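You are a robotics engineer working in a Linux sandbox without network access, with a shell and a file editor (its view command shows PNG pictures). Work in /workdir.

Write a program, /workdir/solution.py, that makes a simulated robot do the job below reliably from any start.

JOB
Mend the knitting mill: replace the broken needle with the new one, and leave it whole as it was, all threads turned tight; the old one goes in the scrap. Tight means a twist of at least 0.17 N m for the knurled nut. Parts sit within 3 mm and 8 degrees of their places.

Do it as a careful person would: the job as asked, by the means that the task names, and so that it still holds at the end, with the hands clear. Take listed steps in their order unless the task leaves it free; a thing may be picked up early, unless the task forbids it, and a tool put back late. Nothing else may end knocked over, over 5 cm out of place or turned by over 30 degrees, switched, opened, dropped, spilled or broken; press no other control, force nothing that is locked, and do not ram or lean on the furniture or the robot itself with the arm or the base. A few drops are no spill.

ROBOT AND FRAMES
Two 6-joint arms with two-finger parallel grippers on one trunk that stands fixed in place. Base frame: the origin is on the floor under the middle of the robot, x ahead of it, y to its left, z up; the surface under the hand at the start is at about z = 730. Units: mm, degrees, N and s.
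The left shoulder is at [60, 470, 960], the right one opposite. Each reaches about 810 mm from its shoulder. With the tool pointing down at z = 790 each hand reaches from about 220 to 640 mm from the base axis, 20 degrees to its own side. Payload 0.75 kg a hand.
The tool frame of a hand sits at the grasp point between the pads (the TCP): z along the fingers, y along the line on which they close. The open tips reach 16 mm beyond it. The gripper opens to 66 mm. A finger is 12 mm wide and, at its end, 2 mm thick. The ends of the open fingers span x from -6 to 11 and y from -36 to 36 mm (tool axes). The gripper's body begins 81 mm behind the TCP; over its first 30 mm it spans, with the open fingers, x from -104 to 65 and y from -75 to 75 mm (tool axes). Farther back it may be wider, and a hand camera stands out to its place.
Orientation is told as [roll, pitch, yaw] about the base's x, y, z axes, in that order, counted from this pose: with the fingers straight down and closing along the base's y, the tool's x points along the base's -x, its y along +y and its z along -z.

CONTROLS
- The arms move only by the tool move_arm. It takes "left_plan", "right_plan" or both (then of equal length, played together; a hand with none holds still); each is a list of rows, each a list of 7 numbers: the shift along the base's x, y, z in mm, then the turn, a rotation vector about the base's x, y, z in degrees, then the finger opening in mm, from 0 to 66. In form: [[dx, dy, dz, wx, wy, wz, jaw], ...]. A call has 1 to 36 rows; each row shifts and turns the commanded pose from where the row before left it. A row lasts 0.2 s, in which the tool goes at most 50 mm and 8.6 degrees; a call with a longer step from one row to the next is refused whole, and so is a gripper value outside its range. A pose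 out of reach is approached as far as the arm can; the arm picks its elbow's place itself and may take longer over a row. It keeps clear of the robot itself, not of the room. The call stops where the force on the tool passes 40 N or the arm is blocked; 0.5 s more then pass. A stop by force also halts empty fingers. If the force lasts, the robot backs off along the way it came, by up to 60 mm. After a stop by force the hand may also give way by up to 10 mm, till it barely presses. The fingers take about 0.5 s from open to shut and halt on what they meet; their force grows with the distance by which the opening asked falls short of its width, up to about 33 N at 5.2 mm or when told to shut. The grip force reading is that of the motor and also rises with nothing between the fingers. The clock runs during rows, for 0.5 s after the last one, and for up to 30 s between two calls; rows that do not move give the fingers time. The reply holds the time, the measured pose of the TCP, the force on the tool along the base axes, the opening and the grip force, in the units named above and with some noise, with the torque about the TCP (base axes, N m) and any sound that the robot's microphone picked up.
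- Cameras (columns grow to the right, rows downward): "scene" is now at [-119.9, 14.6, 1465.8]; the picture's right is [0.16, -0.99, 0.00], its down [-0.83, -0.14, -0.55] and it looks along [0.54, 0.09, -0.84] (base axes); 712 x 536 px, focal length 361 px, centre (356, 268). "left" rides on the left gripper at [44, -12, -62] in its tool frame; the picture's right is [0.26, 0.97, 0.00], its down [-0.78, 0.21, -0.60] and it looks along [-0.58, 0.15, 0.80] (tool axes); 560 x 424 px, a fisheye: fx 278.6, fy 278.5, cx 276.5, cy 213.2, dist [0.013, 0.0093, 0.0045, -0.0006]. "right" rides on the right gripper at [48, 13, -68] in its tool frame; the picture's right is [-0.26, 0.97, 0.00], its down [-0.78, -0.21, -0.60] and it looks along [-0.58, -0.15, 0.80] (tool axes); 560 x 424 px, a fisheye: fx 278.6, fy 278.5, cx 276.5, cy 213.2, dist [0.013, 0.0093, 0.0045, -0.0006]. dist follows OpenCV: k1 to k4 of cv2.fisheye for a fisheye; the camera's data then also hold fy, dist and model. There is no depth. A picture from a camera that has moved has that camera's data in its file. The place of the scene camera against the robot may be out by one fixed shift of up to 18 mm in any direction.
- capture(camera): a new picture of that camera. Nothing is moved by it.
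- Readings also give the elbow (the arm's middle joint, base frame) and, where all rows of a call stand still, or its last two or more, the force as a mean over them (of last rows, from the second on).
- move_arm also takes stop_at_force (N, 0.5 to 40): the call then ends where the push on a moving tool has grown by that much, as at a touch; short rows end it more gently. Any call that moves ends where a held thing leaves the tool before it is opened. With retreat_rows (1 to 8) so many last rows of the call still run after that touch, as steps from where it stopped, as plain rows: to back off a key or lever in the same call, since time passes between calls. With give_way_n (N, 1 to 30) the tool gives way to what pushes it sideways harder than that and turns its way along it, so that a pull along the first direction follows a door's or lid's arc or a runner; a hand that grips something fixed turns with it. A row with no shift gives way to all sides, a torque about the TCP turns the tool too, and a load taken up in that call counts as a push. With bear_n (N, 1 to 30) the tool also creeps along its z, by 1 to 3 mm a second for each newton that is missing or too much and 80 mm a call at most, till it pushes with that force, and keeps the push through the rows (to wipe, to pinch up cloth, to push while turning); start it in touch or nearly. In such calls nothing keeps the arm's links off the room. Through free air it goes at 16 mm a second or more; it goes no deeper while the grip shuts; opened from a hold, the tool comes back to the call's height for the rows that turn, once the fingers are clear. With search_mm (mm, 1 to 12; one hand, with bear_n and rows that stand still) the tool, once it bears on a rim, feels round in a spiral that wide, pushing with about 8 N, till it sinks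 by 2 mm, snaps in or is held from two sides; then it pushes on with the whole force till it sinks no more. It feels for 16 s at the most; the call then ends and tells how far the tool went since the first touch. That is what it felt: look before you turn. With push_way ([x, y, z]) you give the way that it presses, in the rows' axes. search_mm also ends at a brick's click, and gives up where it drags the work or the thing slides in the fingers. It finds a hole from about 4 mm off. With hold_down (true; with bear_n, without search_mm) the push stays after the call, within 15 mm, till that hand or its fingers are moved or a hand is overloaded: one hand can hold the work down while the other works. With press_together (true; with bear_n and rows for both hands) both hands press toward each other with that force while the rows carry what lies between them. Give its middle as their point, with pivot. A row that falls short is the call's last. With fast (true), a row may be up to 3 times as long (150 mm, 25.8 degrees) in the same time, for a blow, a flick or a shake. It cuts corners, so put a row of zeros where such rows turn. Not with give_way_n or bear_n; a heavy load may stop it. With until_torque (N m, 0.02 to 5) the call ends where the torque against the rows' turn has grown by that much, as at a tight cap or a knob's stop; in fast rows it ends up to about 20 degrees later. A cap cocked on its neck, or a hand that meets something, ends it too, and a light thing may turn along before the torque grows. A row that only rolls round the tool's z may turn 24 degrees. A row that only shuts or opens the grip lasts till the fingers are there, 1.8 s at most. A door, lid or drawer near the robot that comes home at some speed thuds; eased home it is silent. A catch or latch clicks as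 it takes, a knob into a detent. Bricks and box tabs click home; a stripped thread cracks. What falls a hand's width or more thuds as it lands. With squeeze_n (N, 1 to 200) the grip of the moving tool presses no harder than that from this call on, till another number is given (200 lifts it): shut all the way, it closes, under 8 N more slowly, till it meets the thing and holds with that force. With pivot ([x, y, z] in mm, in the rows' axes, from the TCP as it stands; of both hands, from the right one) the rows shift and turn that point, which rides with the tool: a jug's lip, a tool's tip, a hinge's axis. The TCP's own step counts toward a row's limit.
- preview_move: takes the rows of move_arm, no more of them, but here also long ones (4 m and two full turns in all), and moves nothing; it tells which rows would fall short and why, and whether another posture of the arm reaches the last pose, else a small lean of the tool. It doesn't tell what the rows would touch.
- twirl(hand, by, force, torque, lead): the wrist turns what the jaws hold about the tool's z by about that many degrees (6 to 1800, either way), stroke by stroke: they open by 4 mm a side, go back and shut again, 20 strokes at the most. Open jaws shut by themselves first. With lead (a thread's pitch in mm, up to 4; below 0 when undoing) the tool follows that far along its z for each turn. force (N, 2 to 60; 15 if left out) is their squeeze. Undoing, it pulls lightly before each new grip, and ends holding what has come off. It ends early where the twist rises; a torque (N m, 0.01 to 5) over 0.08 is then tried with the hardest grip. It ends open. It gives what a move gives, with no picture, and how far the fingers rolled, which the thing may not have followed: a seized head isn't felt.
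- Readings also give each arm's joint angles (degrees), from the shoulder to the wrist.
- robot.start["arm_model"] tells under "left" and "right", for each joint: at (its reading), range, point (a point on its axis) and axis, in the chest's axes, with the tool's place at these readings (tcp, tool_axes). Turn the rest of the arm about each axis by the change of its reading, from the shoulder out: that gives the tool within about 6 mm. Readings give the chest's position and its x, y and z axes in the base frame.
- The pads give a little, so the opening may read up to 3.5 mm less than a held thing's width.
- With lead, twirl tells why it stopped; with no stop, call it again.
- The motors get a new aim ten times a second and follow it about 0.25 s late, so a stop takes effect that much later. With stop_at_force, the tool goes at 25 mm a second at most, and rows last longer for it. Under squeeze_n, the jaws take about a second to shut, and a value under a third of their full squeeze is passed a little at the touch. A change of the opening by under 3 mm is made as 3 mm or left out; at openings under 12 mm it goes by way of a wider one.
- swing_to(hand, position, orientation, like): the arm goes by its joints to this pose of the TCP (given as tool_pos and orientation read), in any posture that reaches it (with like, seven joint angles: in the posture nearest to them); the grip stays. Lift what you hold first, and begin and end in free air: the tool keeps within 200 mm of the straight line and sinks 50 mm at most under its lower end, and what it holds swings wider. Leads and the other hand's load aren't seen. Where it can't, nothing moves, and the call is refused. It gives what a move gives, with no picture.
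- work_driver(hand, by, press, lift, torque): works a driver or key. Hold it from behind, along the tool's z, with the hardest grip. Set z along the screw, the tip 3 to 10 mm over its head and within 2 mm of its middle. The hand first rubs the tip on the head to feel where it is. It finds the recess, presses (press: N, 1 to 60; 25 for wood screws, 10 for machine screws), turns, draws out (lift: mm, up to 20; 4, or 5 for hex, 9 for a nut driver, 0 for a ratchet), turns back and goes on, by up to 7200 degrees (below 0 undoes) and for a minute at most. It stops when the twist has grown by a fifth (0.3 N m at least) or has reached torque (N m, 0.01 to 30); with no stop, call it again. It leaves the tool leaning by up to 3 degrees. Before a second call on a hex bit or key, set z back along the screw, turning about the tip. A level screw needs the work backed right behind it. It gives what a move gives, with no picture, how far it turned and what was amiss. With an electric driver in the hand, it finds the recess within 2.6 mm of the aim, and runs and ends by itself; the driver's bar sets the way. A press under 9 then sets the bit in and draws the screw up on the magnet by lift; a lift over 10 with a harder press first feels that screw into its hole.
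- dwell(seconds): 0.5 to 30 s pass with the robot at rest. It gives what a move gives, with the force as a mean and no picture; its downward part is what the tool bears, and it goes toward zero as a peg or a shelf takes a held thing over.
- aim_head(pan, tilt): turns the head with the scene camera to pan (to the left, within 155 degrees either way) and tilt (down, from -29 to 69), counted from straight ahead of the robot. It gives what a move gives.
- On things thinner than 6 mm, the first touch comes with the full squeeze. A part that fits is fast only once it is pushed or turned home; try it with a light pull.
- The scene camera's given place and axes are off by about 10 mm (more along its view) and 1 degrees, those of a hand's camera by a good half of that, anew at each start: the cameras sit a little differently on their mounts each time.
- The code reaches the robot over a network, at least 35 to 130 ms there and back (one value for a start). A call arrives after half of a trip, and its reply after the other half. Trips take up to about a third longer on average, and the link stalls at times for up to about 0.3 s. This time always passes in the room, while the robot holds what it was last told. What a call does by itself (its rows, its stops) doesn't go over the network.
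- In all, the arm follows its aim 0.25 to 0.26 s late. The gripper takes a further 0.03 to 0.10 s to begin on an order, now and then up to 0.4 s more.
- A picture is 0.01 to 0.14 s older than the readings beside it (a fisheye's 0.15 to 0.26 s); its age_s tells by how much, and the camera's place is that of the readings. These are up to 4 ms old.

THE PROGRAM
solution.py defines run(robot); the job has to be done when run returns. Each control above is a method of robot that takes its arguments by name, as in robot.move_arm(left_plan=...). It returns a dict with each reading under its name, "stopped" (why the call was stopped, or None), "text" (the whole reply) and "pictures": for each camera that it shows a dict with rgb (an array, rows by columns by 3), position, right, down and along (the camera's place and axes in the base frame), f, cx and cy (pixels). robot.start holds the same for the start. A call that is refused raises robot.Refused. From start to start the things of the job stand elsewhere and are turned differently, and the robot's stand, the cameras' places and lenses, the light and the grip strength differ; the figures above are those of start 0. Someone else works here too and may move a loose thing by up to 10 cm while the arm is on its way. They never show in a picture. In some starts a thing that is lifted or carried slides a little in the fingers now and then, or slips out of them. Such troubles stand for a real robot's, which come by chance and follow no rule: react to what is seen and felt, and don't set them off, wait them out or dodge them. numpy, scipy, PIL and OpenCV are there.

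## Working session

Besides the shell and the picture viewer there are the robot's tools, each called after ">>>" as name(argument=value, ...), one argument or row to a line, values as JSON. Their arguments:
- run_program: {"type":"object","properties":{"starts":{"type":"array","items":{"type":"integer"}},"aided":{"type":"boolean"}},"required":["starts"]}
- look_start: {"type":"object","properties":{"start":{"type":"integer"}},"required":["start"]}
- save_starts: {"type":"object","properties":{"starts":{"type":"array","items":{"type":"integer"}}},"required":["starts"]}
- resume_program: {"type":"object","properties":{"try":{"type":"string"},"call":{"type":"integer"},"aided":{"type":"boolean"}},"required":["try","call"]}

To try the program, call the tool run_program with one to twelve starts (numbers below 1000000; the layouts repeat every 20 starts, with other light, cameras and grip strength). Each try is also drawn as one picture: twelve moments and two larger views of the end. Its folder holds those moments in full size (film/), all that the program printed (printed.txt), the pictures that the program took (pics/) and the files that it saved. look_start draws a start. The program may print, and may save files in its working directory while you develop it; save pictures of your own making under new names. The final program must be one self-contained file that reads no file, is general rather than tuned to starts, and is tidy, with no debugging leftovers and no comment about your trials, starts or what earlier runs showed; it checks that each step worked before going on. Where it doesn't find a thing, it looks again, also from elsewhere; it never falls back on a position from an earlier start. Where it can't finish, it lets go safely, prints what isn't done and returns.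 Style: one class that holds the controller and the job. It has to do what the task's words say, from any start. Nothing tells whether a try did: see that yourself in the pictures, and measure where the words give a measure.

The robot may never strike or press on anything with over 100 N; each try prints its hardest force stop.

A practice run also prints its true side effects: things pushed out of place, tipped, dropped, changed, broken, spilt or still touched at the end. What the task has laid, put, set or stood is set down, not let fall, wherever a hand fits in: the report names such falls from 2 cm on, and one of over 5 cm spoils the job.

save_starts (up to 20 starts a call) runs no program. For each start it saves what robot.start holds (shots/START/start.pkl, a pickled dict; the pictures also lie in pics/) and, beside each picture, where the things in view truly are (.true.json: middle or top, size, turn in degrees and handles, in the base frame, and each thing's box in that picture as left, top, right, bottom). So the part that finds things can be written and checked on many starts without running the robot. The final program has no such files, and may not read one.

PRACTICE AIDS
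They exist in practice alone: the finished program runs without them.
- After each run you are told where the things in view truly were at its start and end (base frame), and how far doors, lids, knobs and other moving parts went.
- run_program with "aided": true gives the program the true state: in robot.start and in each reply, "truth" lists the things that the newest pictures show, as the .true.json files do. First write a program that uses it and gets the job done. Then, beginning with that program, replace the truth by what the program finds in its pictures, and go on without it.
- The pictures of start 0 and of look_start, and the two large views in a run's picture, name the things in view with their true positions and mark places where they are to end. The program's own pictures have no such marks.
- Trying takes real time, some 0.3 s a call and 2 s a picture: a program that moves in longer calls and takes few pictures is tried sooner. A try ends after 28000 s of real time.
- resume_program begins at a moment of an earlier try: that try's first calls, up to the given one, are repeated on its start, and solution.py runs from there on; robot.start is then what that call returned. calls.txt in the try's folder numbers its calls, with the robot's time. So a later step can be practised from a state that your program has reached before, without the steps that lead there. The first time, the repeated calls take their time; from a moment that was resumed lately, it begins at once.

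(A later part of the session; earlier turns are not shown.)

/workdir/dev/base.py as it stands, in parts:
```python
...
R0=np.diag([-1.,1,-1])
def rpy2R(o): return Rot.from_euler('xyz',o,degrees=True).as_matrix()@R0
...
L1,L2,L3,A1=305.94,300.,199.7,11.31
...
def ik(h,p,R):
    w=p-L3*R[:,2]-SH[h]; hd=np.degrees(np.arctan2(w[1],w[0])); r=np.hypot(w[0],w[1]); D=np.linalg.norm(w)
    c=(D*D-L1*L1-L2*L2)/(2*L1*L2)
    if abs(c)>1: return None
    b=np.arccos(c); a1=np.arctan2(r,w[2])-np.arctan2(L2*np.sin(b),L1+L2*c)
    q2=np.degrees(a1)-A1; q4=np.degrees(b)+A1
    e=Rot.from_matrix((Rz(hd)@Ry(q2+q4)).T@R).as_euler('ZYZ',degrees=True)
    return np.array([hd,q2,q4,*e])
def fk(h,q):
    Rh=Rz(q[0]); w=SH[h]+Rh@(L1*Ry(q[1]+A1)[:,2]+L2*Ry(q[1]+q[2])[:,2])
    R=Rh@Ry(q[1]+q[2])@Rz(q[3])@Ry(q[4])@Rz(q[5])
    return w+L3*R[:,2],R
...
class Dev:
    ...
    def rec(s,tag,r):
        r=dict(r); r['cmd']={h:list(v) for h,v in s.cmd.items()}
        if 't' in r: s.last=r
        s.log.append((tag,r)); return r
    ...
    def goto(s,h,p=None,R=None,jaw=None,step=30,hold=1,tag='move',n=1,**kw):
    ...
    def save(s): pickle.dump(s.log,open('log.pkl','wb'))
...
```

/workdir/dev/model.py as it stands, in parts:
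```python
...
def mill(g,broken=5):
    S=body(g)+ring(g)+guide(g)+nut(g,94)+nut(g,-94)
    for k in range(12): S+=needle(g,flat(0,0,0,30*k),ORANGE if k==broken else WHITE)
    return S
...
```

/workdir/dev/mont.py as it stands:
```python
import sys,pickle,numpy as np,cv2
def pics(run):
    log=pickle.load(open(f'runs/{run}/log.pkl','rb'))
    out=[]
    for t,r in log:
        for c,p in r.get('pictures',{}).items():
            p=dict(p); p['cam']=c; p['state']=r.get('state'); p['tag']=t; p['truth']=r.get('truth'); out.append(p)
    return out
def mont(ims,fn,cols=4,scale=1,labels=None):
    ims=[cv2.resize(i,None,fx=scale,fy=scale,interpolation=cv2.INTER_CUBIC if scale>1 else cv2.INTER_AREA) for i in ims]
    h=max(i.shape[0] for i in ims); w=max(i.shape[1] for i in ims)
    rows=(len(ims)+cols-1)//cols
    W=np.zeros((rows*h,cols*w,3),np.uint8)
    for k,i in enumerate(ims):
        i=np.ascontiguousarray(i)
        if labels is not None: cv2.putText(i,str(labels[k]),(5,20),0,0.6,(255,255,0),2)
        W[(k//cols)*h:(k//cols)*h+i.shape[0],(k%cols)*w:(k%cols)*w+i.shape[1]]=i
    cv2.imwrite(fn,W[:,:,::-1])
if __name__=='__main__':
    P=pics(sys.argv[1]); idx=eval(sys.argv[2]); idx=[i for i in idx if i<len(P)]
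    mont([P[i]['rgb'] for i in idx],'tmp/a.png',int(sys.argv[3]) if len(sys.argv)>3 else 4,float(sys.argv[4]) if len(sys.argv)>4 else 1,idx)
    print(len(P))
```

View /workdir/tmp/a.png

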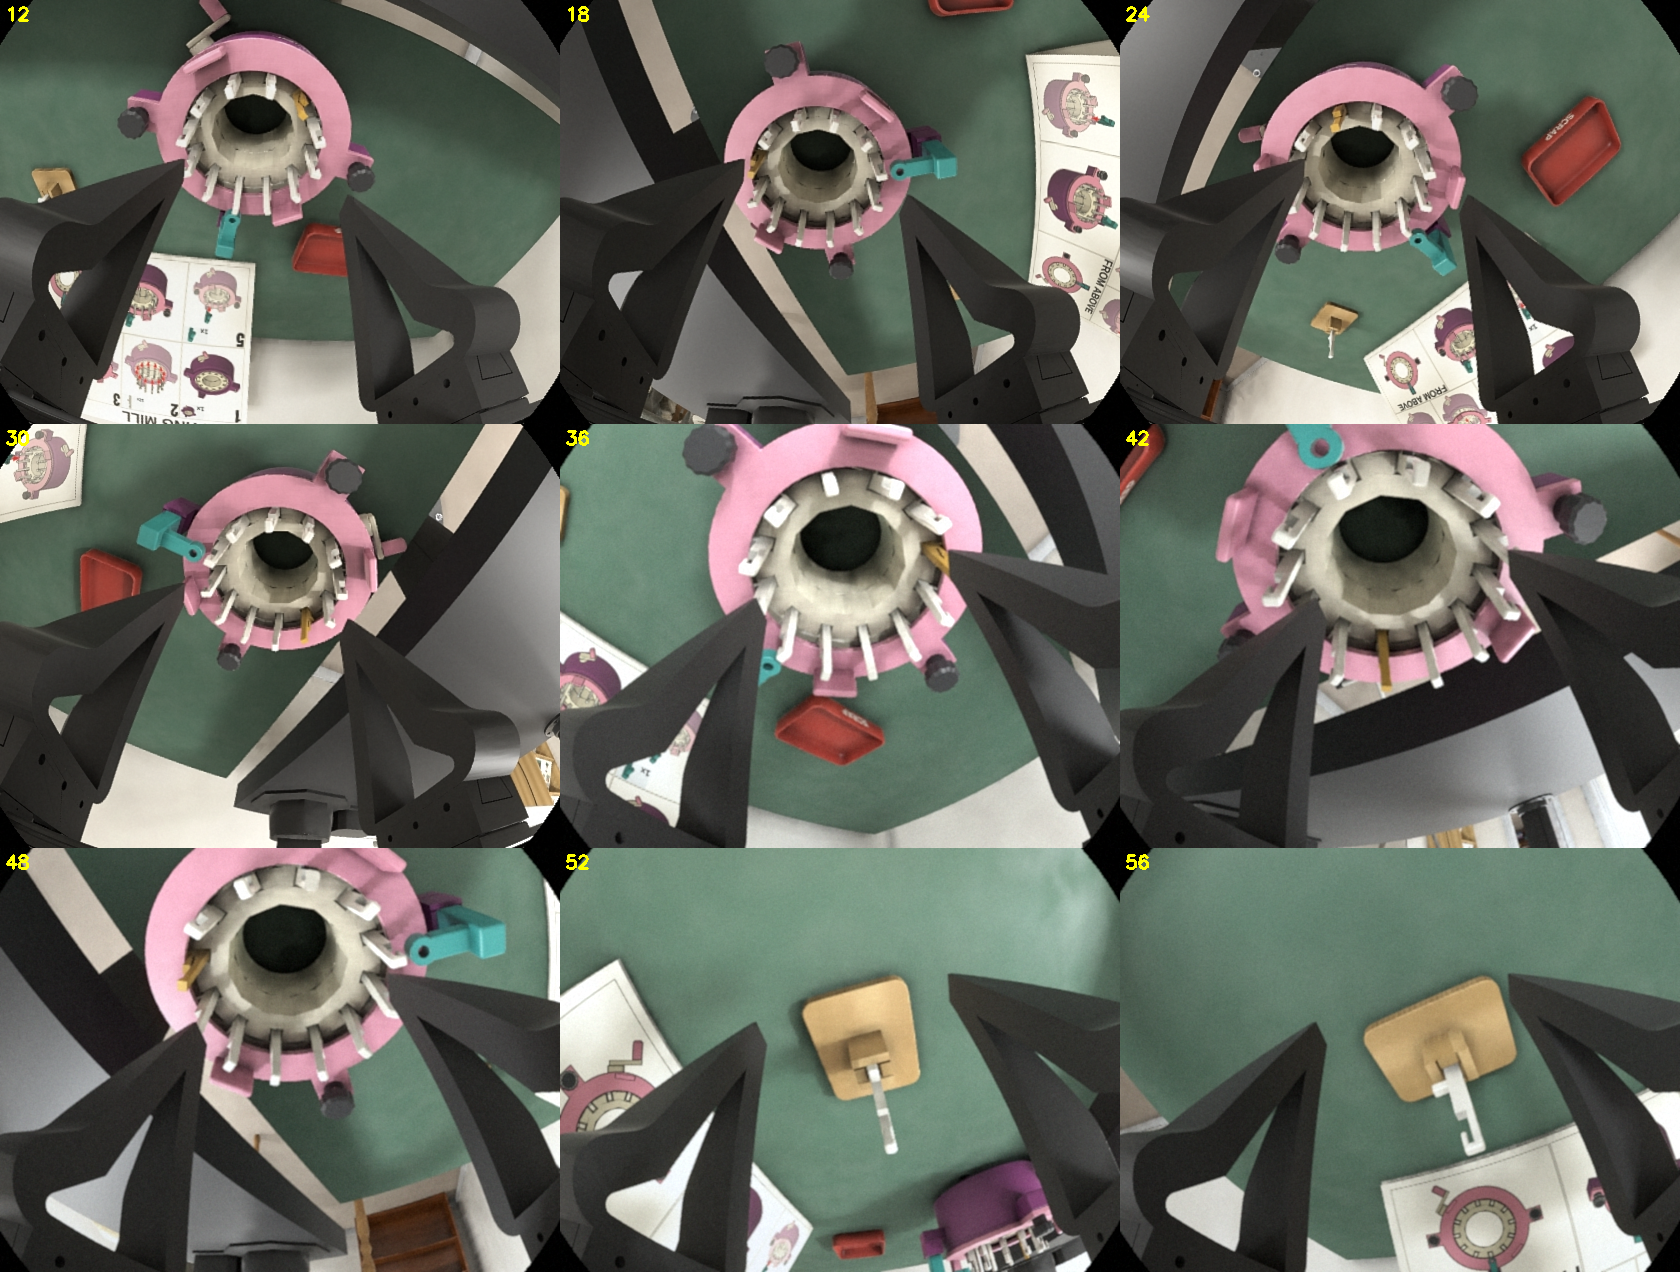

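```bash
cd /workdir && cat > dev/id2.py <<'EOF'
import sys; sys.path.insert(0,'dev')
from base import *
np.set_printoptions(precision=2,suppress=True,linewidth=200)
for s in (0,9,13):
    log=pickle.load(open(f'runs/005_start{s}/log.pkl','rb'))
    for h in ('left','right'):
        prev=None; rows=[]
        for tag,r in log:
            if tag not in('id','swing'): continue
            qc=ik(h,*r['cmd'][h][:2]); qm=ik(h,np.array(r[h+'_tool_pos']),rpy2R(r[h+'_orientation']))
            if prev is not None and tag=='id' and np.abs(qc-prev[0]).max()>1e-6:
                rows.append((qc,qm,qc-prev[0],qm-prev[1],np.array(r[h+'_mean force']),np.array(r[h+'_tool_pos'])))
            prev=(qc,qm)
        if s==0 and h=='left':
            for qc,qm,dc,dm,F,p in rows[:28]: print(qc.round(0),'e',qc-qm,'dc',dc,'dm',dm,F)
        pickle.dump(rows,open(f'tmp/id_{s}_{h}.pkl','wb'))
        E=np.array([r[0]-r[1] for r in rows]); DM=np.array([r[3] for r in rows]); DC=np.array([r[2] for r in rows]); Q=np.array([r[1] for r in rows])
        print(s,h,len(rows))
        for j in range(6):
            for sg in(1,-1):
                m=(DM[:,j]*sg>0.3)
                print('  j',j,sg,m.sum(),'mean %.2f sd %.2f'%(E[m,j].mean(),E[m,j].std()),end='')
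            print()
EOF
python dev/id2.py
```

```text
[ -73.   25.   81.    0.   74. -127.] e [-0.01 -0.33 -0.49  0.17 -0.05 -0.19] dc [-37.96  35.54 -32.32   0.    -3.22 -91.79] dm [-37.94  34.35 -31.92  -0.12  -3.35 -91.62] [-3.37 12.41 -0.4 ]
[ -74.   21.   83.   -2.   72. -125.] e [-0.17 -2.47  0.18  0.05 -0.69 -0.01] dc [-1. -4.  2. -2. -2.  2.] dm [-0.83 -1.87  1.32 -1.89 -1.37  1.82] [  5.6  -17.78   0.15]
[ -74.   20.   84.   -2.   72. -125.] e [ 0.03 -2.29 -0.24 -0.1  -0.23  0.19] dc [-0.15 -0.15  0.15 -0.15 -0.15  0.15] dm [-0.36 -0.33  0.57  0.01 -0.6  -0.05] [  5.61 -17.5   -0.4 ]
[ -75.   16.   86.   -0.   70. -127.] e [ 0.07 -2.35 -0.13 -0.07 -0.11  0.04] dc [-1. -4.  2.  2. -2. -2.] dm [-1.03 -3.94  1.9   1.97 -2.13 -1.85] [  5.04 -17.22   0.42]
[-59.  35.  63.   0.  83. -93.] e [ 0.39 -0.06 -1.15 -0.04  0.41  0.59] dc [ 16.58  18.51 -23.04   0.15  12.68  33.51] dm [ 16.26  16.22 -22.02   0.12  12.16  32.96] [-10.08  15.99  -2.8 ]
[-60.  31.  61.  -2.  85. -95.] e [-0.08 -2.51 -1.13  0.14  0.44 -0.19] dc [-1. -4. -2. -2.  2. -2.] dm [-0.53 -1.55 -2.02 -2.19  1.96 -1.23] [ 0.89 -0.9  -7.37]
[-60.  31.  60.  -2.  85. -96.] e [-0.18 -2.5  -0.94 -0.02  0.19 -0.36] dc [-0.15 -0.15 -0.15 -0.15  0.15 -0.15] dm [-0.05 -0.15 -0.35  0.01  0.4   0.03] [ 2.03 -2.52 -7.23]
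[-61.  27.  62.  -4.  87. -98.] e [ 0.02 -2.36 -0.62 -0.23  0.55 -0.25] dc [-1. -4.  2. -2.  2. -2.] dm [-1.2  -4.15  1.69 -1.78  1.64 -2.12] [ 10.97 -19.04   1.7 ]
[ -50.   35.   62.    0.   83. -108.] e [-0.11 -0.15 -0.4   0.14 -0.56 -0.31] dc [11.17  7.81 -0.45  4.15 -3.21 -9.91] dm [11.3   5.61 -0.68  3.78 -2.1  -9.85] [-12.37  14.47  -2.38]
[ -49.   39.   60.    2.   81. -106.] e [ 0.   -0.59 -0.01  0.33 -0.57 -0.23] dc [ 1.  4. -2.  2. -2.  2.] dm [ 0.89  4.44 -2.39  1.8  -1.99  1.92] [-12.7   13.99  -1.07]
[ -49.   39.   60.    2.   81. -105.] e [ 0.13 -0.48 -0.18  0.28 -0.3  -0.07] dc [ 0.15  0.15 -0.15  0.15 -0.15  0.15] dm [ 0.03  0.04  0.02  0.2  -0.42 -0.01] [-8.22  8.67  1.04]
[ -48.   35.   62.    0.   79. -103.] e [ 0.02 -2.84 -0.05 -0.13 -0.09  0.08] dc [ 1. -4.  2. -2. -2.  2.] dm [ 1.11 -1.64  1.88 -1.59 -2.21  1.85] [ 15.79 -18.05   0.34]
[-44.  24.  79.   0.  77. -77.] e [ 0.12 -2.41 -0.19  0.02 -0.06  0.2 ] dc [  3.61 -10.95  17.12  -0.15  -2.02  26.1 ] dm [  3.51 -11.38  17.26  -0.3   -2.04  25.97] [ 13.45 -13.73  -0.13]
[-45.  28.  81.   2.  75. -79.] e [-0.11  0.26 -0.44  0.27  0.03 -0.48] dc [-1.  4.  2.  2. -2. -2.] dm [-0.77  1.33  2.25  1.76 -2.1  -1.32] [ 2.01 -1.27  5.3 ]
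[-45.  28.  81.   2.  75. -79.] e [-0.17  0.   -0.48  0.16  0.21 -0.34] dc [-0.15  0.15  0.15  0.15 -0.15 -0.15] dm [-0.1   0.41  0.18  0.25 -0.33 -0.29] [0.24 0.62 4.67]
[-70.  29.  70.  -0.  81. -41.] e [-0.12 -0.05 -1.41 -0.21  0.47  0.21] dc [-24.64   1.31 -10.85  -2.15   5.39  38.35] dm [-24.69   1.36  -9.92  -1.78   5.13  37.81] [-5.58 14.53 -1.38]
[-71.  33.  72.   2.  83. -39.] e [-0.4  -0.16 -0.87  0.13  0.77 -0.22] dc [-1.  4.  2.  2.  2.  2.] dm [-0.71  4.11  1.47  1.66  1.7   2.43] [-0.22  1.03  3.17]
[-71.  33.  72.   2.  83. -39.] e [-0.34  0.   -0.8   0.27  0.85 -0.07] dc [-0.15  0.15  0.15  0.15  0.15  0.15] dm [-0.21 -0.01  0.08  0.01  0.08 -0.  ] [-0.17  1.74  2.52]
[ -68.   32.   69.    0.   79. -104.] e [-0.04 -1.94 -1.16  0.31  0.09 -0.48] dc [  3.44  -1.62  -3.31  -2.15  -3.52 -64.93] dm [  3.14   0.32  -2.95  -2.19  -2.76 -64.52] [ 0.13 -0.94 -4.38]
[ -69.   28.   67.   -2.   77. -102.] e [-0.15 -2.45 -1.13  0.1  -0.2   0.07] dc [-1. -4. -2. -2. -2.  2.] dm [-0.88 -3.49 -2.03 -1.78 -1.72  1.45] [ 1.12 -2.36 -5.62]
[ -69.   28.   67.   -2.   77. -102.] e [-0.02 -2.41 -1.19 -0.08 -0.02  0.23] dc [-0.15 -0.15 -0.15 -0.15 -0.15  0.15] dm [-0.28 -0.19 -0.09  0.03 -0.33 -0.  ] [ 1.52 -2.38 -5.95]
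[ -68.   32.   69.   -0.   75. -104.] e [ 0.14  0.17 -0.88  0.29  0.47 -0.2 ] dc [ 1.  4.  2.  2. -2. -2.] dm [ 0.84  1.42  1.68  1.63 -2.49 -1.57] [ 0.45 -2.16  5.32]
[-40.  14.  93.   0.  72. -67.] e [-0.03 -2.06 -0.66 -0.05  0.57  0.19] dc [ 27.45 -17.42  24.5    0.15  -2.64  37.04] dm [ 27.62 -15.19  24.29   0.49  -2.73  36.66] [ 11.66 -10.7   -2.37]
[-41.  18.  95.  -2.  70. -69.] e [-0.21  0.6  -1.19 -0.03  0.46 -0.23] dc [-1.  4.  2. -2. -2. -2.] dm [-0.82  1.35  2.53 -2.03 -1.89 -1.58] [ 1.65 -0.68  5.65]
[-41.  18.  96.  -2.  70. -69.] e [-0.13  0.32 -1.05 -0.22  0.34 -0.26] dc [-0.15  0.15  0.15 -0.15 -0.15 -0.15] dm [-0.24  0.43  0.01  0.04 -0.03 -0.13] [-0.52  1.54  4.56]
[-57.   9.  99.  -0.  72. -48.] e [-0.13 -1.6  -0.44 -0.05  0.06  0.04] dc [-15.48  -9.37   3.24   2.15   1.98  21.18] dm [-15.47  -7.45   2.63   1.98   2.26  20.89] [  8.08 -11.75  -2.1 ]
[-56.  13. 101.  -2.  70. -46.] e [-0.09  0.24 -0.08 -0.04 -0.58 -0.21] dc [ 1.  4.  2. -2. -2.  2.] dm [ 0.96  2.16  1.64 -2.02 -1.36  2.25] [-0.29 -0.92  5.26]
[-56.  13. 101.  -2.  70. -45.] e [ 0.    0.17 -0.15 -0.19 -0.29 -0.13] dc [ 0.15  0.15  0.15 -0.15 -0.15  0.15] dm [ 0.06  0.22  0.22 -0.   -0.44  0.07] [ 0.41 -1.53  5.85]
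0 left 50
  j 0 1 16 mean 0.05 sd 0.13  j 0 -1 21 mean -0.18 sd 0.16
  j 1 1 19 mean -0.09 sd 0.52  j 1 -1 19 mean -2.30 sd 0.25
  j 2 1 23 mean -0.25 sd 0.47  j 2 -1 17 mean -1.03 sd 0.43
  j 3 1 15 mean 0.08 sd 0.14  j 3 -1 18 mean -0.07 sd 0.16
  j 4 1 17 mean 0.31 sd 0.27  j 4 -1 26 mean -0.17 sd 0.37
  j 5 1 18 mean 0.03 sd 0.23  j 5 -1 19 mean -0.30 sd 0.15
0 right 52
  j 0 1 15 mean 0.29 sd 0.17  j 0 -1 23 mean -0.06 sd 0.11
  j 1 1 18 mean -0.26 sd 0.27  j 1 -1 22 mean -2.29 sd 0.52
  j 2 1 19 mean -0.06 sd 0.51  j 2 -1 20 mean -0.88 sd 0.39
  j 3 1 16 mean 0.20 sd 0.15  j 3 -1 21 mean -0.04 sd 0.15
  j 4 1 16 mean 0.35 sd 0.32  j 4 -1 24 mean -0.09 sd 0.26
  j 5 1 17 mean 0.26 sd 0.18  j 5 -1 23 mean -0.14 sd 0.18
9 left 50
  j 0 1 17 mean 0.03 sd 0.11  j 0 -1 21 mean -0.20 sd 0.14
  j 1 1 18 mean 0.02 sd 0.30  j 1 -1 17 mean -2.03 sd 0.29
  j 2 1 23 mean -0.28 sd 0.37  j 2 -1 18 mean -1.29 sd 0.53
  j 3 1 15 mean 0.02 sd 0.09  j 3 -1 19 mean -0.17 sd 0.18
  j 4 1 19 mean 0.19 sd 0.28  j 4 -1 24 mean 0.05 sd 0.25
  j 5 1 21 mean 0.08 sd 0.19  j 5 -1 18 mean -0.28 sd 0.18
9 right 52
  j 0 1 16 mean 0.20 sd 0.16  j 0 -1 23 mean -0.16 sd 0.09
  j 1 1 16 mean -0.27 sd 0.25  j 1 -1 23 mean -2.25 sd 0.37
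  j 2 1 23 mean -0.23 sd 0.38  j 2 -1 21 mean -0.95 sd 0.42
  j 3 1 19 mean 0.16 sd 0.15  j 3 -1 18 mean -0.03 sd 0.15
  j 4 1 17 mean 0.43 sd 0.25  j 4 -1 26 mean -0.04 sd 0.28
  j 5 1 18 mean 0.24 sd 0.24  j 5 -1 26 mean -0.17 sd 0.19
13 left 50
  j 0 1 17 mean 0.10 sd 0.15  j 0 -1 20 mean -0.25 sd 0.13
  j 1 1 21 mean -0.06 sd 0.44  j 1 -1 18 mean -2.25 sd 0.32
  j 2 1 22 mean -0.23 sd 0.33  j 2 -1 17 mean -1.23 sd 0.43
  j 3 1 16 mean -0.00 sd 0.12  j 3 -1 17 mean -0.19 sd 0.17
  j 4 1 16 mean 0.33 sd 0.30  j 4 -1 22 mean -0.15 sd 0.19
  j 5 1 18 mean 0.04 sd 0.20  j 5 -1 18 mean -0.28 sd 0.15
13 right 52
  j 0 1 16 mean 0.16 sd 0.09  j 0 -1 23 mean -0.17 sd 0.10
  j 1 1 16 mean -0.27 sd 0.19  j 1 -1 25 mean -2.37 sd 0.44
  j 2 1 22 mean 0.01 sd 0.36  j 2 -1 21 mean -0.82 sd 0.28
  j 3 1 18 mean 0.11 sd 0.09  j 3 -1 19 mean -0.07 sd 0.17
  j 4 1 15 mean 0.29 sd 0.22  j 4 -1 25 mean -0.13 sd 0.27
  j 5 1 17 mean 0.14 sd 0.15  j 5 -1 25 mean -0.24 sd 0.19
```

```bash
cd /workdir && cat > dev/id3.py <<'EOF'
import sys; sys.path.insert(0,'dev')
from base import *
np.set_printoptions(precision=2,suppress=True,linewidth=200)
def jac(h,q,wrist=False):
    p,R=fk(h,q); J=np.zeros((6,6))
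    if wrist: p=p-L3*R[:,2]
    for j in range(6):
        p2,R2=fk(h,q+1e-4*np.eye(6)[j])
        if wrist: p2=p2-L3*R2[:,2]
        J[:3,j]=(p2-p)/1e3/np.radians(1e-4); J[3:,j]=Rot.from_matrix(R2@R.T).as_rotvec()/np.radians(1e-4)
    return J
for s in (0,9,13):
    log=pickle.load(open(f'runs/005_start{s}/log.pkl','rb'))
    for h in ('left','right'):
        prev=None; D=[]
        for tag,r in log:
            if tag not in('id','swing'): continue
            qc=ik(h,*r['cmd'][h][:2]); qm=ik(h,np.array(r[h+'_tool_pos']),rpy2R(r[h+'_orientation']))
            if prev is not None and tag=='id' and np.abs(qc-prev[0]).max()>1e-6:
                W=np.r_[r[h+'_contact_force'],r[h+'_moment']]
                D.append((qc-qm,qm,qm-prev[1],jac(h,qm).T@W,jac(h,qm,True).T@np.r_[W[:3],0,0,0],qc-prev[0]))
            prev=(qc,qm)
        E,Q,DM,T1,T2,DC=[np.array(x) for x in zip(*D)]
        print(s,h)
        for j in range(6):
            G=np.c_[np.sin(np.radians(Q[:,1]+A1))*(j==1),np.sin(np.radians(Q[:,1]+Q[:,2]))*(j in(1,2)),np.ones(len(Q))]
            o=''
            for T in (T1,T2):
                A=np.c_[E[:,j],G]; c=np.linalg.lstsq(A,T[:,j],rcond=None)[0]; o+=f'   {c} res {(A@c-T[:,j]).std():.3f} of {T[:,j].std():.2f}'
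            print(' ',j,o)
EOF
python dev/id3.py | head -30; python - <<'EOF'
import pickle
log=pickle.load(open('/workdir/runs/005_start0/log.pkl','rb'))
print(log[5][1]['text']); print(log[-2][1]['text'])
EOF
```

```text
0 left
  0    [-0.62  0.    0.    0.  ] res 0.251 of 0.28   [-0.6   0.    0.   -0.02] res 0.252 of 0.28
  1    [ -0.23  -4.47  50.2  -45.81] res 1.407 of 1.79   [ -2.14  -5.32  13.05 -11.16] res 0.541 of 2.70
  2    [ -3.63   0.    15.81 -18.02] res 2.902 of 3.67   [ -1.34   0.    22.25 -22.46] res 0.988 of 1.48
  3    [-0.12  0.    0.    0.02] res 0.134 of 0.14   [0. 0. 0. 0.] res 0.000 of 0.00
  4    [ 1.47  0.    0.   -0.49] res 2.496 of 2.57   [0. 0. 0. 0.] res 0.000 of 0.00
  5    [-0.07  0.    0.   -0.01] res 0.034 of 0.04   [-0.  0.  0. -0.] res 0.000 of 0.00
0 right
  0    [-0.94  0.    0.    0.19] res 0.320 of 0.38   [-1.03  0.    0.    0.18] res 0.303 of 0.37
  1    [  0.44  -5.66  40.31 -34.07] res 1.747 of 1.89   [-2.14 -5.4   8.72 -7.37] res 0.528 of 2.40
  2    [-5.17 -0.    7.14 -9.26] res 3.274 of 4.43   [ -1.76  -0.    10.19 -10.19] res 1.290 of 1.66
  3    [-0.36  0.    0.    0.05] res 0.181 of 0.20   [ 0.  0.  0. -0.] res 0.000 of 0.00
  4    [ 0.77  0.    0.   -0.59] res 3.033 of 3.04   [-0.  0.  0. -0.] res 0.000 of 0.00
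  5    [-0.11  0.    0.    0.01] res 0.037 of 0.05   [-0.  0.  0. -0.] res 0.000 of 0.00
9 left
  0    [-0.63  0.    0.   -0.04] res 0.340 of 0.36   [-0.76  0.    0.   -0.07] res 0.313 of 0.34
  1    [ -0.27  -3.57  56.26 -52.22] res 1.698 of 2.13   [ -2.09  -5.12  23.02 -20.61] res 0.481 of 2.42
  2    [-4.63 -0.    0.61 -4.23] res 2.872 of 4.11   [ -1.68  -0.    18.22 -18.86] res 1.163 of 1.80
  3    [-0.45  0.    0.   -0.02] res 0.136 of 0.16   [-0.  0.  0.  0.] res 0.000 of 0.00
  4    [ 1.76  0.    0.   -0.53] res 2.595 of 2.64   [0. 0. 0. 0.] res 0.000 of 0.00
  5    [-0.08  0.    0.   -0.  ] res 0.033 of 0.04   [-0.  0.  0.  0.] res 0.000 of 0.00
9 right
  0    [-0.73  0.    0.    0.07] res 0.306 of 0.34   [-0.9   0.    0.    0.05] res 0.278 of 0.33
  1    [  0.33  -4.83  39.33 -33.65] res 1.699 of 1.88   [-2.11 -3.99  9.14 -8.42] res 0.582 of 2.31
  2    [-5.06 -0.   -8.17  4.74] res 3.485 of 4.33   [-1.98  0.    4.14 -4.83] res 1.320 of 1.70
  3    [-0.38  0.    0.    0.02] res 0.179 of 0.19   [-0.  0.  0.  0.] res 0.000 of 0.00
  4    [-0.3   0.    0.   -0.31] res 2.888 of 2.89   [0. 0. 0. 0.] res 0.000 of 0.00
  5    [-0.12  0.    0.    0.  ] res 0.035 of 0.05   [-0.  0.  0.  0.] res 0.000 of 0.00
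13 left
  0    [-1.25  0.    0.   -0.11] res 0.263 of 0.37   [-1.31  0.    0.   -0.13] res 0.254 of 0.37
t: 12.4
left_tool_pos: [175.8, 21.8, 951.2]
left_orientation: [-4.4, 3.4, 51.4]
left_contact_force: [5.7, -16.7, 1.2]
left_mean force: [5.04, -17.22, 0.42]
left_moment: [0.34, 0.22, -0.01]
left_opening: 65.9
left_finger_force: 0.0
left_joint angles: [75.5, 18.8, 0.0, 85.6, 0.1, 70.0, 127.0]
left_elbow: [98.3, 322.1, 1225.0]
right_tool_pos: [300.4, -299.4, 993.0]
right_orientation: [-1.1, 1.2, -0.2]
right_contact_force: [10.1, 8.2, 3.2]
right_mean force: [10.16, 8.36, 3.2]
right_moment: [-0.26, 0.2, 0.0]
right_opening: 65.9
right_finger_force: 0.1
right_joint angles: [35.5, -9.4, 0.0, 113.5, -0.1, 77.6, 35.7]
right_elbow: [67.9, -463.9, 1265.9]
left joints allow a turn about the tool's z of: [300.0, -40.0]
chest position: [0.0, -0.1, 960.0]
chest axes: [[1.0, 0.0, 0.0], [0.0, 1.0, 0.0], [0.0, 0.0, 1.0]]
head pan, tilt: [9.4, 56.8]
t: 227.1
left_tool_pos: [299.8, 300.1, 992.0]
left_orientation: [1.0, 1.3, 0.0]
left_contact_force: [6.2, -4.2, -1.4]
left_mean force: [5.86, -4.22, -1.43]
left_moment: [-0.14, -0.23, 0.01]
left_opening: 0.0
left_finger_force: 17.4
left_joint angles: [35.3, -9.5, 0.0, 113.8, 0.0, 77.4, 35.3]
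left_elbow: [67.0, 464.9, 1266.0]
right_tool_pos: [301.3, -298.2, 992.5]
right_orientation: [-0.8, 0.8, 0.6]
right_contact_force: [10.6, 7.5, 1.1]
right_mean force: [10.32, 8.12, 1.28]
right_moment: [0.09, -0.35, 0.08]
right_opening: 65.9
right_finger_force: 0.1
right_joint angles: [35.6, -9.5, 0.0, 113.6, -0.2, 77.0, 35.0]
right_elbow: [68.1, -464.9, 1266.1]
chest position: [0.0, -0.1, 960.0]
chest axes: [[1.0, 0.0, 0.0], [0.0, 1.0, 0.0], [0.0, 0.0, 1.0]]
head pan, tilt: [9.4, 56.8]
fingers rolled: 0.0
strokes: 0
stopped: the jaws are shut, and hold nothing
```

```bash
cd /workdir && cat > dev/id4.py <<'EOF'
import sys; sys.path.insert(0,'dev')
from base import *
np.set_printoptions(precision=2,suppress=True,linewidth=200)
log=pickle.load(open(f'runs/005_start9/log.pkl','rb'))
h='right'
for k,(tag,r) in enumerate(log[:55]):
    if k<8 or k%6==0:
        qc=ik(h,*r['cmd'][h][:2]); qm=ik(h,np.array(r[h+'_tool_pos']),rpy2R(r[h+'_orientation']))
        print(r['t'],r[h+'_tool_pos'],r[h+'_orientation'],qc-qm,r[h+'_contact_force'],r[h+'_joint angles'])
h='left'
for k,(tag,r) in enumerate(log[53:]):
    if k<8 or k%8==0:
        qc=ik(h,*r['cmd'][h][:2]); qm=ik(h,np.array(r[h+'_tool_pos']),rpy2R(r[h+'_orientation']))
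        print(r['t'],tag,r[h+'_tool_pos'],r[h+'_orientation'],qc-qm,r[h+'_contact_force'],r[h+'_joint angles'])
EOF
python dev/id4.py
```

```text
1.5 [333.0, -121.8, 978.8] [-0.8, 0.4, 0.0] [-0.01 -0.03  0.04  0.14 -0.03 -0.03] [3.1, 2.6, 2.1] [52.0, 18.0, 0.0, 81.3, -0.1, 81.6, 51.9]
3.0 [301.4, -298.5, 992.8] [-0.9, 1.2, -0.1] [-0.1  -1.67  0.28  0.04 -0.11 -0.2 ] [9.6, 7.2, 3.3] [35.5, -9.2, 0.0, 113.3, -0.1, 77.5, 35.5]
6.6 [301.1, -299.0, 992.5] [-1.0, 1.2, -0.1] [-0.11 -1.63  0.17  0.12 -0.1  -0.23] [9.7, 8.5, 1.8] [35.4, -9.3, 0.0, 113.4, -0.1, 77.5, 35.5]
8.4 [301.1, -299.0, 992.5] [-1.0, 1.2, -0.1] [-0.11 -1.63  0.17  0.12 -0.1  -0.23] [9.9, 7.2, 2.6] [35.4, -9.3, 0.0, 113.4, -0.1, 77.5, 35.5]
10.2 [301.1, -299.0, 992.5] [-1.0, 1.2, -0.1] [-0.11 -1.63  0.17  0.12 -0.1  -0.23] [9.5, 8.5, 2.7] [35.4, -9.3, 0.0, 113.4, -0.1, 77.5, 35.5]
12.0 [301.1, -299.0, 992.5] [-1.0, 1.2, -0.1] [-0.11 -1.63  0.17  0.12 -0.1  -0.23] [10.2, 8.1, 2.8] [35.4, -9.3, 0.0, 113.4, -0.1, 77.5, 35.5]
14.6 [301.1, -299.0, 992.5] [-1.0, 1.2, -0.1] [-0.11 -1.63  0.17  0.12 -0.1  -0.23] [9.9, 7.9, 2.7] [35.4, -9.3, 0.0, 113.4, -0.1, 77.5, 35.5]
16.4 [301.1, -299.0, 992.5] [-1.0, 1.2, -0.1] [-0.11 -1.63  0.17  0.12 -0.1  -0.23] [9.9, 7.6, 2.0] [35.4, -9.3, 0.0, 113.4, -0.1, 77.5, 35.5]
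25.9 [301.1, -299.0, 992.5] [-1.0, 1.2, -0.1] [-0.11 -1.63  0.17  0.12 -0.1  -0.23] [9.8, 7.5, 2.7] [35.4, -9.3, 0.0, 113.4, -0.1, 77.5, 35.5]
38.1 [301.1, -299.0, 992.5] [-1.0, 1.2, -0.1] [-0.11 -1.63  0.17  0.12 -0.1  -0.23] [9.8, 7.6, 2.5] [35.4, -9.3, 0.0, 113.4, -0.1, 77.5, 35.5]
51.7 [301.1, -299.0, 992.4] [-1.0, 1.3, -0.1] [-0.08 -1.68  0.21  0.06 -0.16 -0.18] [9.0, 6.4, 2.3] [35.4, -9.3, 0.0, 113.5, -0.1, 77.5, 35.5]
63.7 [301.0, -298.8, 992.4] [-1.0, 1.3, -0.1] [-0.12 -1.69  0.22  0.06 -0.17 -0.22] [9.3, 8.2, 2.4] [35.4, -9.3, 0.0, 113.5, 0.0, 77.5, 35.5]
74.8 [300.9, -298.8, 992.4] [-1.0, 1.3, -0.1] [-0.13 -1.67  0.2   0.06 -0.16 -0.23] [9.1, 8.5, 3.2] [35.4, -9.3, 0.0, 113.5, 0.0, 77.5, 35.5]
87.8 [300.9, -298.8, 992.4] [-1.0, 1.3, -0.1] [-0.13 -1.67  0.2   0.06 -0.16 -0.23] [9.2, 7.5, 2.0] [35.4, -9.3, 0.0, 113.5, 0.0, 77.5, 35.5]
99.7 [300.9, -298.8, 992.4] [-1.0, 1.3, -0.1] [-0.13 -1.67  0.2   0.06 -0.16 -0.23] [8.3, 7.2, 2.8] [35.4, -9.3, 0.0, 113.5, 0.0, 77.5, 35.5]
112.0 [253.4, -150.1, 906.5] [-5.1, 0.8, -42.4] [ 0.16 -0.29 -0.75  0.17  0.16 -0.38] [-6.3, -12.9, -2.3] [57.9, 12.4, 0.0, 104.4, 1.9, 68.1, 99.5]
110.2 id [300.8, 298.9, 992.5] [0.9, 1.1, 0.1] [ 0.15 -1.5   0.04 -0.09  0.04  0.26] [9.5, -8.5, 4.1] [35.4, -9.5, 0.0, 113.6, 0.0, 77.3, 35.4]
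112.0 id [300.8, 298.9, 992.5] [0.9, 1.1, 0.1] [ 0.15 -1.5   0.04 -0.09  0.04  0.26] [10.5, -8.2, 2.9] [35.4, -9.5, 0.0, 113.6, 0.0, 77.3, 35.4]
113.8 id [300.8, 298.9, 992.5] [0.9, 1.1, 0.1] [ 0.15 -1.5   0.04 -0.09  0.04  0.26] [10.1, -7.4, 3.2] [35.4, -9.5, 0.0, 113.6, 0.0, 77.3, 35.4]
117.4 id [300.8, 299.0, 992.5] [0.9, 1.1, 0.1] [ 0.13 -1.49  0.03 -0.1   0.04  0.25] [10.7, -8.4, 2.7] [35.4, -9.5, 0.0, 113.7, 0.0, 77.3, 35.4]
119.2 id [300.8, 299.0, 992.5] [0.9, 1.1, 0.1] [ 0.13 -1.49  0.03 -0.1   0.04  0.25] [10.0, -7.8, 3.0] [35.4, -9.5, 0.0, 113.7, 0.0, 77.3, 35.4]
121.0 id [300.8, 299.0, 992.5] [0.9, 1.1, 0.1] [ 0.13 -1.49  0.03 -0.1   0.04  0.25] [9.5, -8.3, 4.0] [35.4, -9.5, 0.0, 113.7, 0.0, 77.3, 35.4]
122.8 id [300.8, 299.0, 992.5] [0.9, 1.1, 0.1] [ 0.13 -1.49  0.03 -0.1   0.04  0.25] [9.0, -7.9, 3.2] [35.4, -9.5, 0.0, 113.7, 0.0, 77.3, 35.4]
125.5 id [300.8, 298.9, 992.5] [0.9, 1.1, 0.1] [ 0.15 -1.5   0.04 -0.09  0.04  0.26] [10.3, -8.3, 3.8] [35.4, -9.5, 0.0, 113.7, 0.0, 77.3, 35.4]
127.3 id [300.8, 298.9, 992.5] [0.9, 1.1, 0.1] [ 0.15 -1.5   0.04 -0.09  0.04  0.26] [9.3, -7.6, 2.7] [35.4, -9.5, 0.0, 113.7, 0.0, 77.3, 35.4]
143.9 id [300.7, 299.0, 992.5] [0.9, 1.1, 0.1] [ 0.14 -1.47  0.02 -0.1   0.04  0.26] [9.3, -7.5, 2.9] [35.4, -9.5, 0.0, 113.7, 0.0, 77.3, 35.4]
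159.0 id [300.7, 299.0, 992.5] [0.9, 1.1, 0.1] [ 0.14 -1.47  0.02 -0.1   0.04  0.26] [10.0, -7.2, 2.0] [35.4, -9.5, 0.0, 113.7, 0.0, 77.2, 35.4]
174.8 id [300.7, 299.0, 992.4] [0.9, 1.1, 0.1] [ 0.14 -1.48  0.   -0.1   0.06  0.26] [9.6, -7.5, 2.9] [35.4, -9.5, 0.0, 113.7, 0.0, 77.2, 35.4]
190.9 id [300.7, 299.0, 992.4] [0.9, 1.1, 0.1] [ 0.14 -1.48  0.   -0.1   0.06  0.26] [9.2, -7.5, 3.8] [35.4, -9.5, 0.0, 113.7, 0.0, 77.2, 35.4]
210.0 id [300.8, 299.1, 992.2] [0.9, 1.1, 0.1] [ 0.12 -1.49 -0.02 -0.1   0.1   0.23] [9.3, -7.6, 3.9] [35.4, -9.5, 0.0, 113.7, 0.0, 77.2, 35.4]
```

```bash
cd /workdir && cat > dev/lay.py <<'EOF'
import json,glob,numpy as np,pickle
L={}
for s in range(20):
    th=[]
    for f in glob.glob(f'shots/{s}/pics/*.true.json'): th+=json.load(open(f))['things']
    ring=[t for t in th if t['name']=='needle ring']; mill=[t for t in th if t['name']=='knitting mill']
    nd={tuple(t['centre']):t for t in th if 'needle' in t['name'] and 'ring' not in t['name']}
    new=[t for t in nd.values() if t['centre'][2]<800]
    br=[t for t in nd.values() if t['name']!='needle']
    c=np.array(ring[0]['centre'][:2]); a=mill[0]['yaw']+90; u=lambda d:np.array([np.cos(np.radians(a+d)),np.sin(np.radians(a+d))])
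    D=lambda p:'%3d/%3d'%(np.hypot(p[0]-60,p[1]-470),np.hypot(p[0]-60,p[1]+470))
    k=int(round(((br[0]['yaw']-a)%360)/30)) if br else -1
    L[s]=dict(c=c,a=a,k=k,new=(new[0]['centre'],new[0]['yaw']) if new else None)
    print(s,c,a,'k',k,'guide',D(c+98*u(0)),'nutL',D(c+94*u(90)),'nutR',D(c+94*u(-90)),'tab40',D(c+74*u(40)),'tab220',D(c+74*u(220)),'slot',D(c+50*u(30*k)),'new',(new[0]['centre'][:2],new[0]['yaw'],D(new[0]['centre'])) if new else None)
pickle.dump(L,open('tmp/lay.pkl','wb'))
print({t['name'] for t in th})
EOF
python dev/lay.py; python - <<'EOF'
import sys; sys.path.insert(0,'/workdir/dev')
from mont import *
import cv2
mont([cv2.imread(f'/workdir/shots/{s}/pics/000_scene.png')[60:420,90:690,::-1] for s in range(20)],'/workdir/tmp/a.png',4,0.8,list(range(20)))
EOF
```

```text
0 [315.  19.] -5.0 k -1 guide 579/595 nutL 443/639 nutR 597/466 tab40 516/618 tab220 530/487 slot 563/547 new ([473.0, -269.0], -82.0, '846/459')
1 [339.  53.] -18.0 k -1 guide 581/617 nutL 449/685 nutR 564/500 tab40 521/651 tab220 491/538 slot 551/577 new ([475.0, -201.0], -118.0, '788/494')
2 [285. -89.] 51.0 k -1 guide 561/539 nutL 522/465 nutR 686/438 tab40 534/507 tab220 672/381 slot 605/482 new ([507.0, -274.0], -101.0, '867/488')
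3 [296. -41.] 38.0 k -1 guide 548/580 nutL 471/533 nutR 654/460 tab40 505/560 tab220 623/419 slot 579/521 new ([516.0, -87.0], -77.0, '719/595')
4 [ 320. -155.] 22.0 k -1 guide 684/496 nutL 582/460 nutR 770/372 tab40 632/481 tab220 726/336 slot 703/436 new ([513.0, -205.0], -101.0, '812/524')
5 [307. -34.] -7.0 k -1 guide 620/546 nutL 485/589 nutR 642/415 tab40 557/567 tab220 574/436 slot 606/497 new ([482.0, -296.0], -83.0, '874/456')
6 [377. -39.] 9.0 k -1 guide 644/608 nutL 514/604 nutR 687/473 tab40 582/608 tab220 625/461 slot 640/550 new ([520.0, -250.0], -87.0, '854/509')
7 [368. -78.] 5.0 k -1 guide 674/570 nutL 544/570 nutR 715/434 tab40 612/572 tab220 652/425 slot 669/512 new ([478.0, -306.0], -95.0, '881/449')
8 [327.   9.] 27.0 k -1 guide 546/632 nutL 438/605 nutR 626/502 tab40 491/622 tab220 580/474 slot 561/572 new ([453.0, -194.0], -89.0, '771/480')
9 [387.  -7.] 15.0 k -1 guide 617/645 nutL 490/631 nutR 667/511 tab40 556/640 tab220 608/492 slot 617/586 new ([477.0, -222.0], -79.0, '807/485')
10 [387.   7.] -10.0 k -1 guide 640/625 nutL 505/665 nutR 636/494 tab40 578/645 tab220 564/512 slot 615/575 new ([524.0, -211.0], -85.0, '824/531')
11 [300. -32.] 23.0 k -1 guide 569/579 nutL 462/562 nutR 650/447 tab40 514/573 tab220 604/425 slot 584/520 new ([488.0, -229.0], -91.0, '819/491')
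12 [314.  43.] 1.0 k -1 guide 552/623 nutL 417/657 nutR 580/490 tab40 489/641 tab220 515/504 slot 540/572 new ([447.0, -171.0], -80.0, '748/489')
13 [309.  84.] -3.0 k -1 guide 522/649 nutL 387/695 nutR 538/520 tab40 459/673 tab220 470/543 slot 505/601 new ([525.0, -206.0], -95.0, '820/534')
14 [300.  32.] 23.0 k -1 guide 518/633 nutL 406/622 nutR 593/499 tab40 461/630 tab220 544/482 slot 530/574 new ([520.0, -283.0], -94.0, '882/496')
15 [325. -50.] -23.0 k -1 guide 661/521 nutL 528/589 nutR 648/404 tab40 600/554 tab220 575/443 slot 632/481 new ([484.0, -265.0], -106.0, '848/470')
16 [312. -37.] 7.0 k -1 guide 605/565 nutL 478/578 nutR 655/429 tab40 544/573 tab220 596/429 slot 605/509 new ([505.0, -306.0], -108.0, '894/474')
17 [ 320. -269.] 6.0 k -1 guide 811/415 nutL 692/386 nutR 875/290 tab40 753/402 tab220 819/255 slot 818/355 new ([527.0, -314.0], -92.0, '912/492')
18 [290. -34.] 37.0 k -1 guide 541/583 nutL 462/539 nutR 646/460 tab40 497/564 tab220 614/421 slot 571/523 new ([532.0, -215.0], -79.0, '831/536')
19 [389.  90.] -28.0 k -1 guide 595/660 nutL 476/743 nutR 543/555 tab40 542/701 tab220 471/602 slot 552/627 new ([494.0, -178.0], -91.0, '779/523')
{'yarn guide', 'needle', 'knurled nut', 'knitting mill', 'needle ring'}
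```

View /workdir/tmp/a.png

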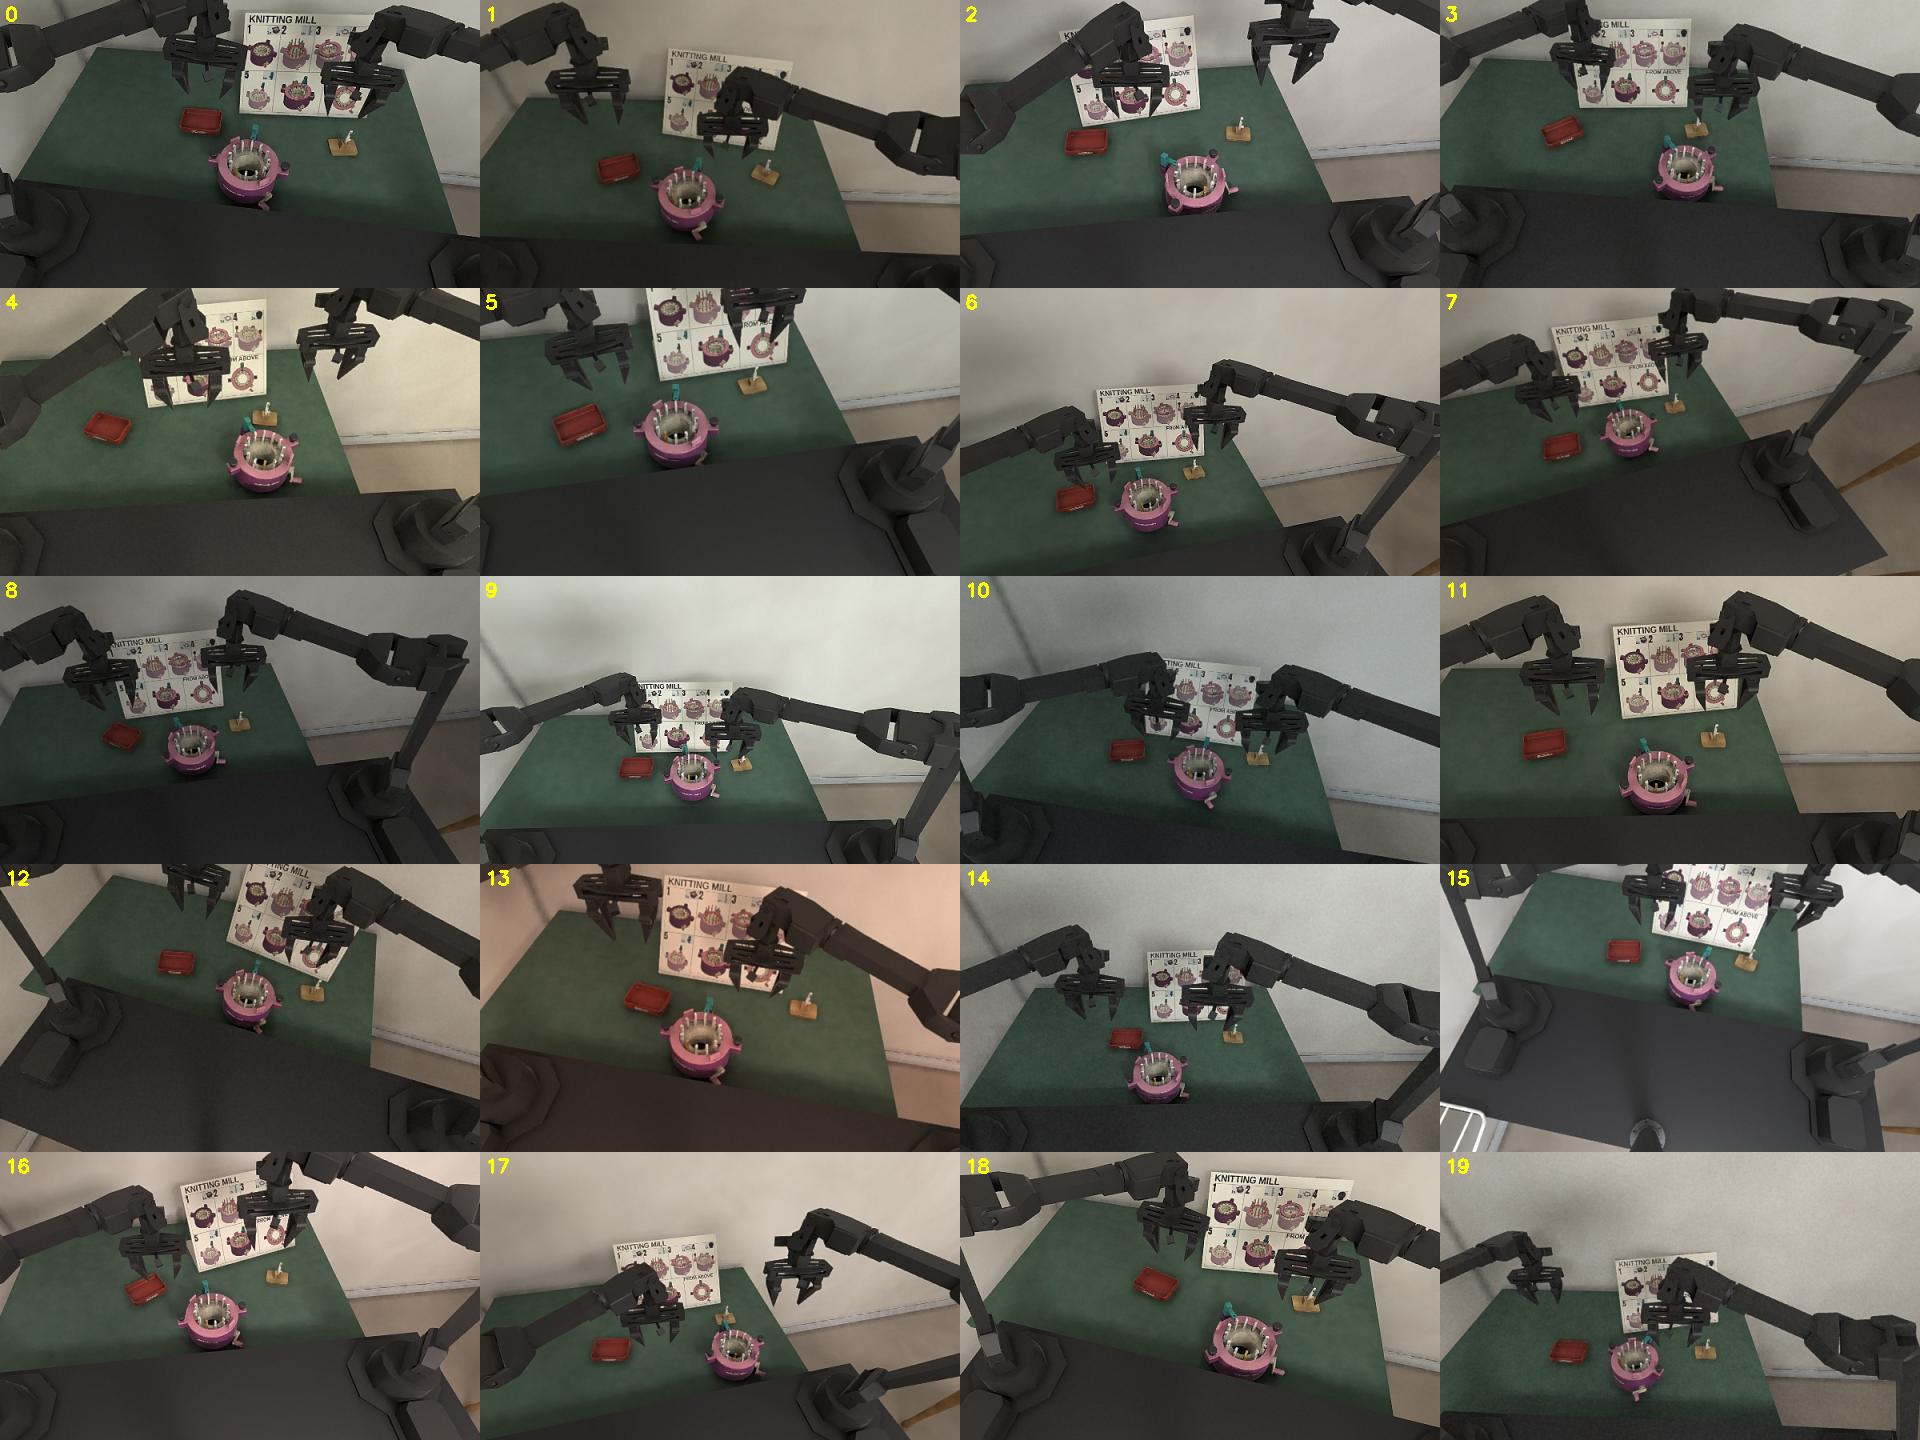

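```bash
cd /workdir && cat dev/base.py > solution.py && cat >> solution.py <<'EOF'
def run(robot):
    d=Dev(robot); h='right'
    p=[330,-50,900]
    d.cmd[h]=[np.array(p,float),R0,66.]
    d.rec('swing',robot.swing_to(hand='left',position=[300,330,1000],orientation=[0,0,0]))
    d.cmd[h]=[np.array([380,-100,960.]),R0,66.]
    d.rec('swing',robot.swing_to(hand=h,position=[380,-100,960],orientation=[0,0,0]))
    d.goto(h,[390,-100,920],hold=0,tag='z')
    for k in range(4): d.rec('dw',robot.dwell(seconds=0.5))
    for k in range(4): d.goto(h,hold=0,tag='z')
    step=np.array([.06,.2,.1,.06,.08,.06])
    for sg in (1,-1):
        for k in range(20):
            q=ik(h,*d.cmd[h][:2]); d.goto(h,*fk(h,q+sg*step),hold=3,tag='s')
    for k in range(14): d.goto(h,d.cmd[h][0]+[0,0,-3],hold=3,tag='d')
    d.save()
EOF
```

```text
(no output)
```

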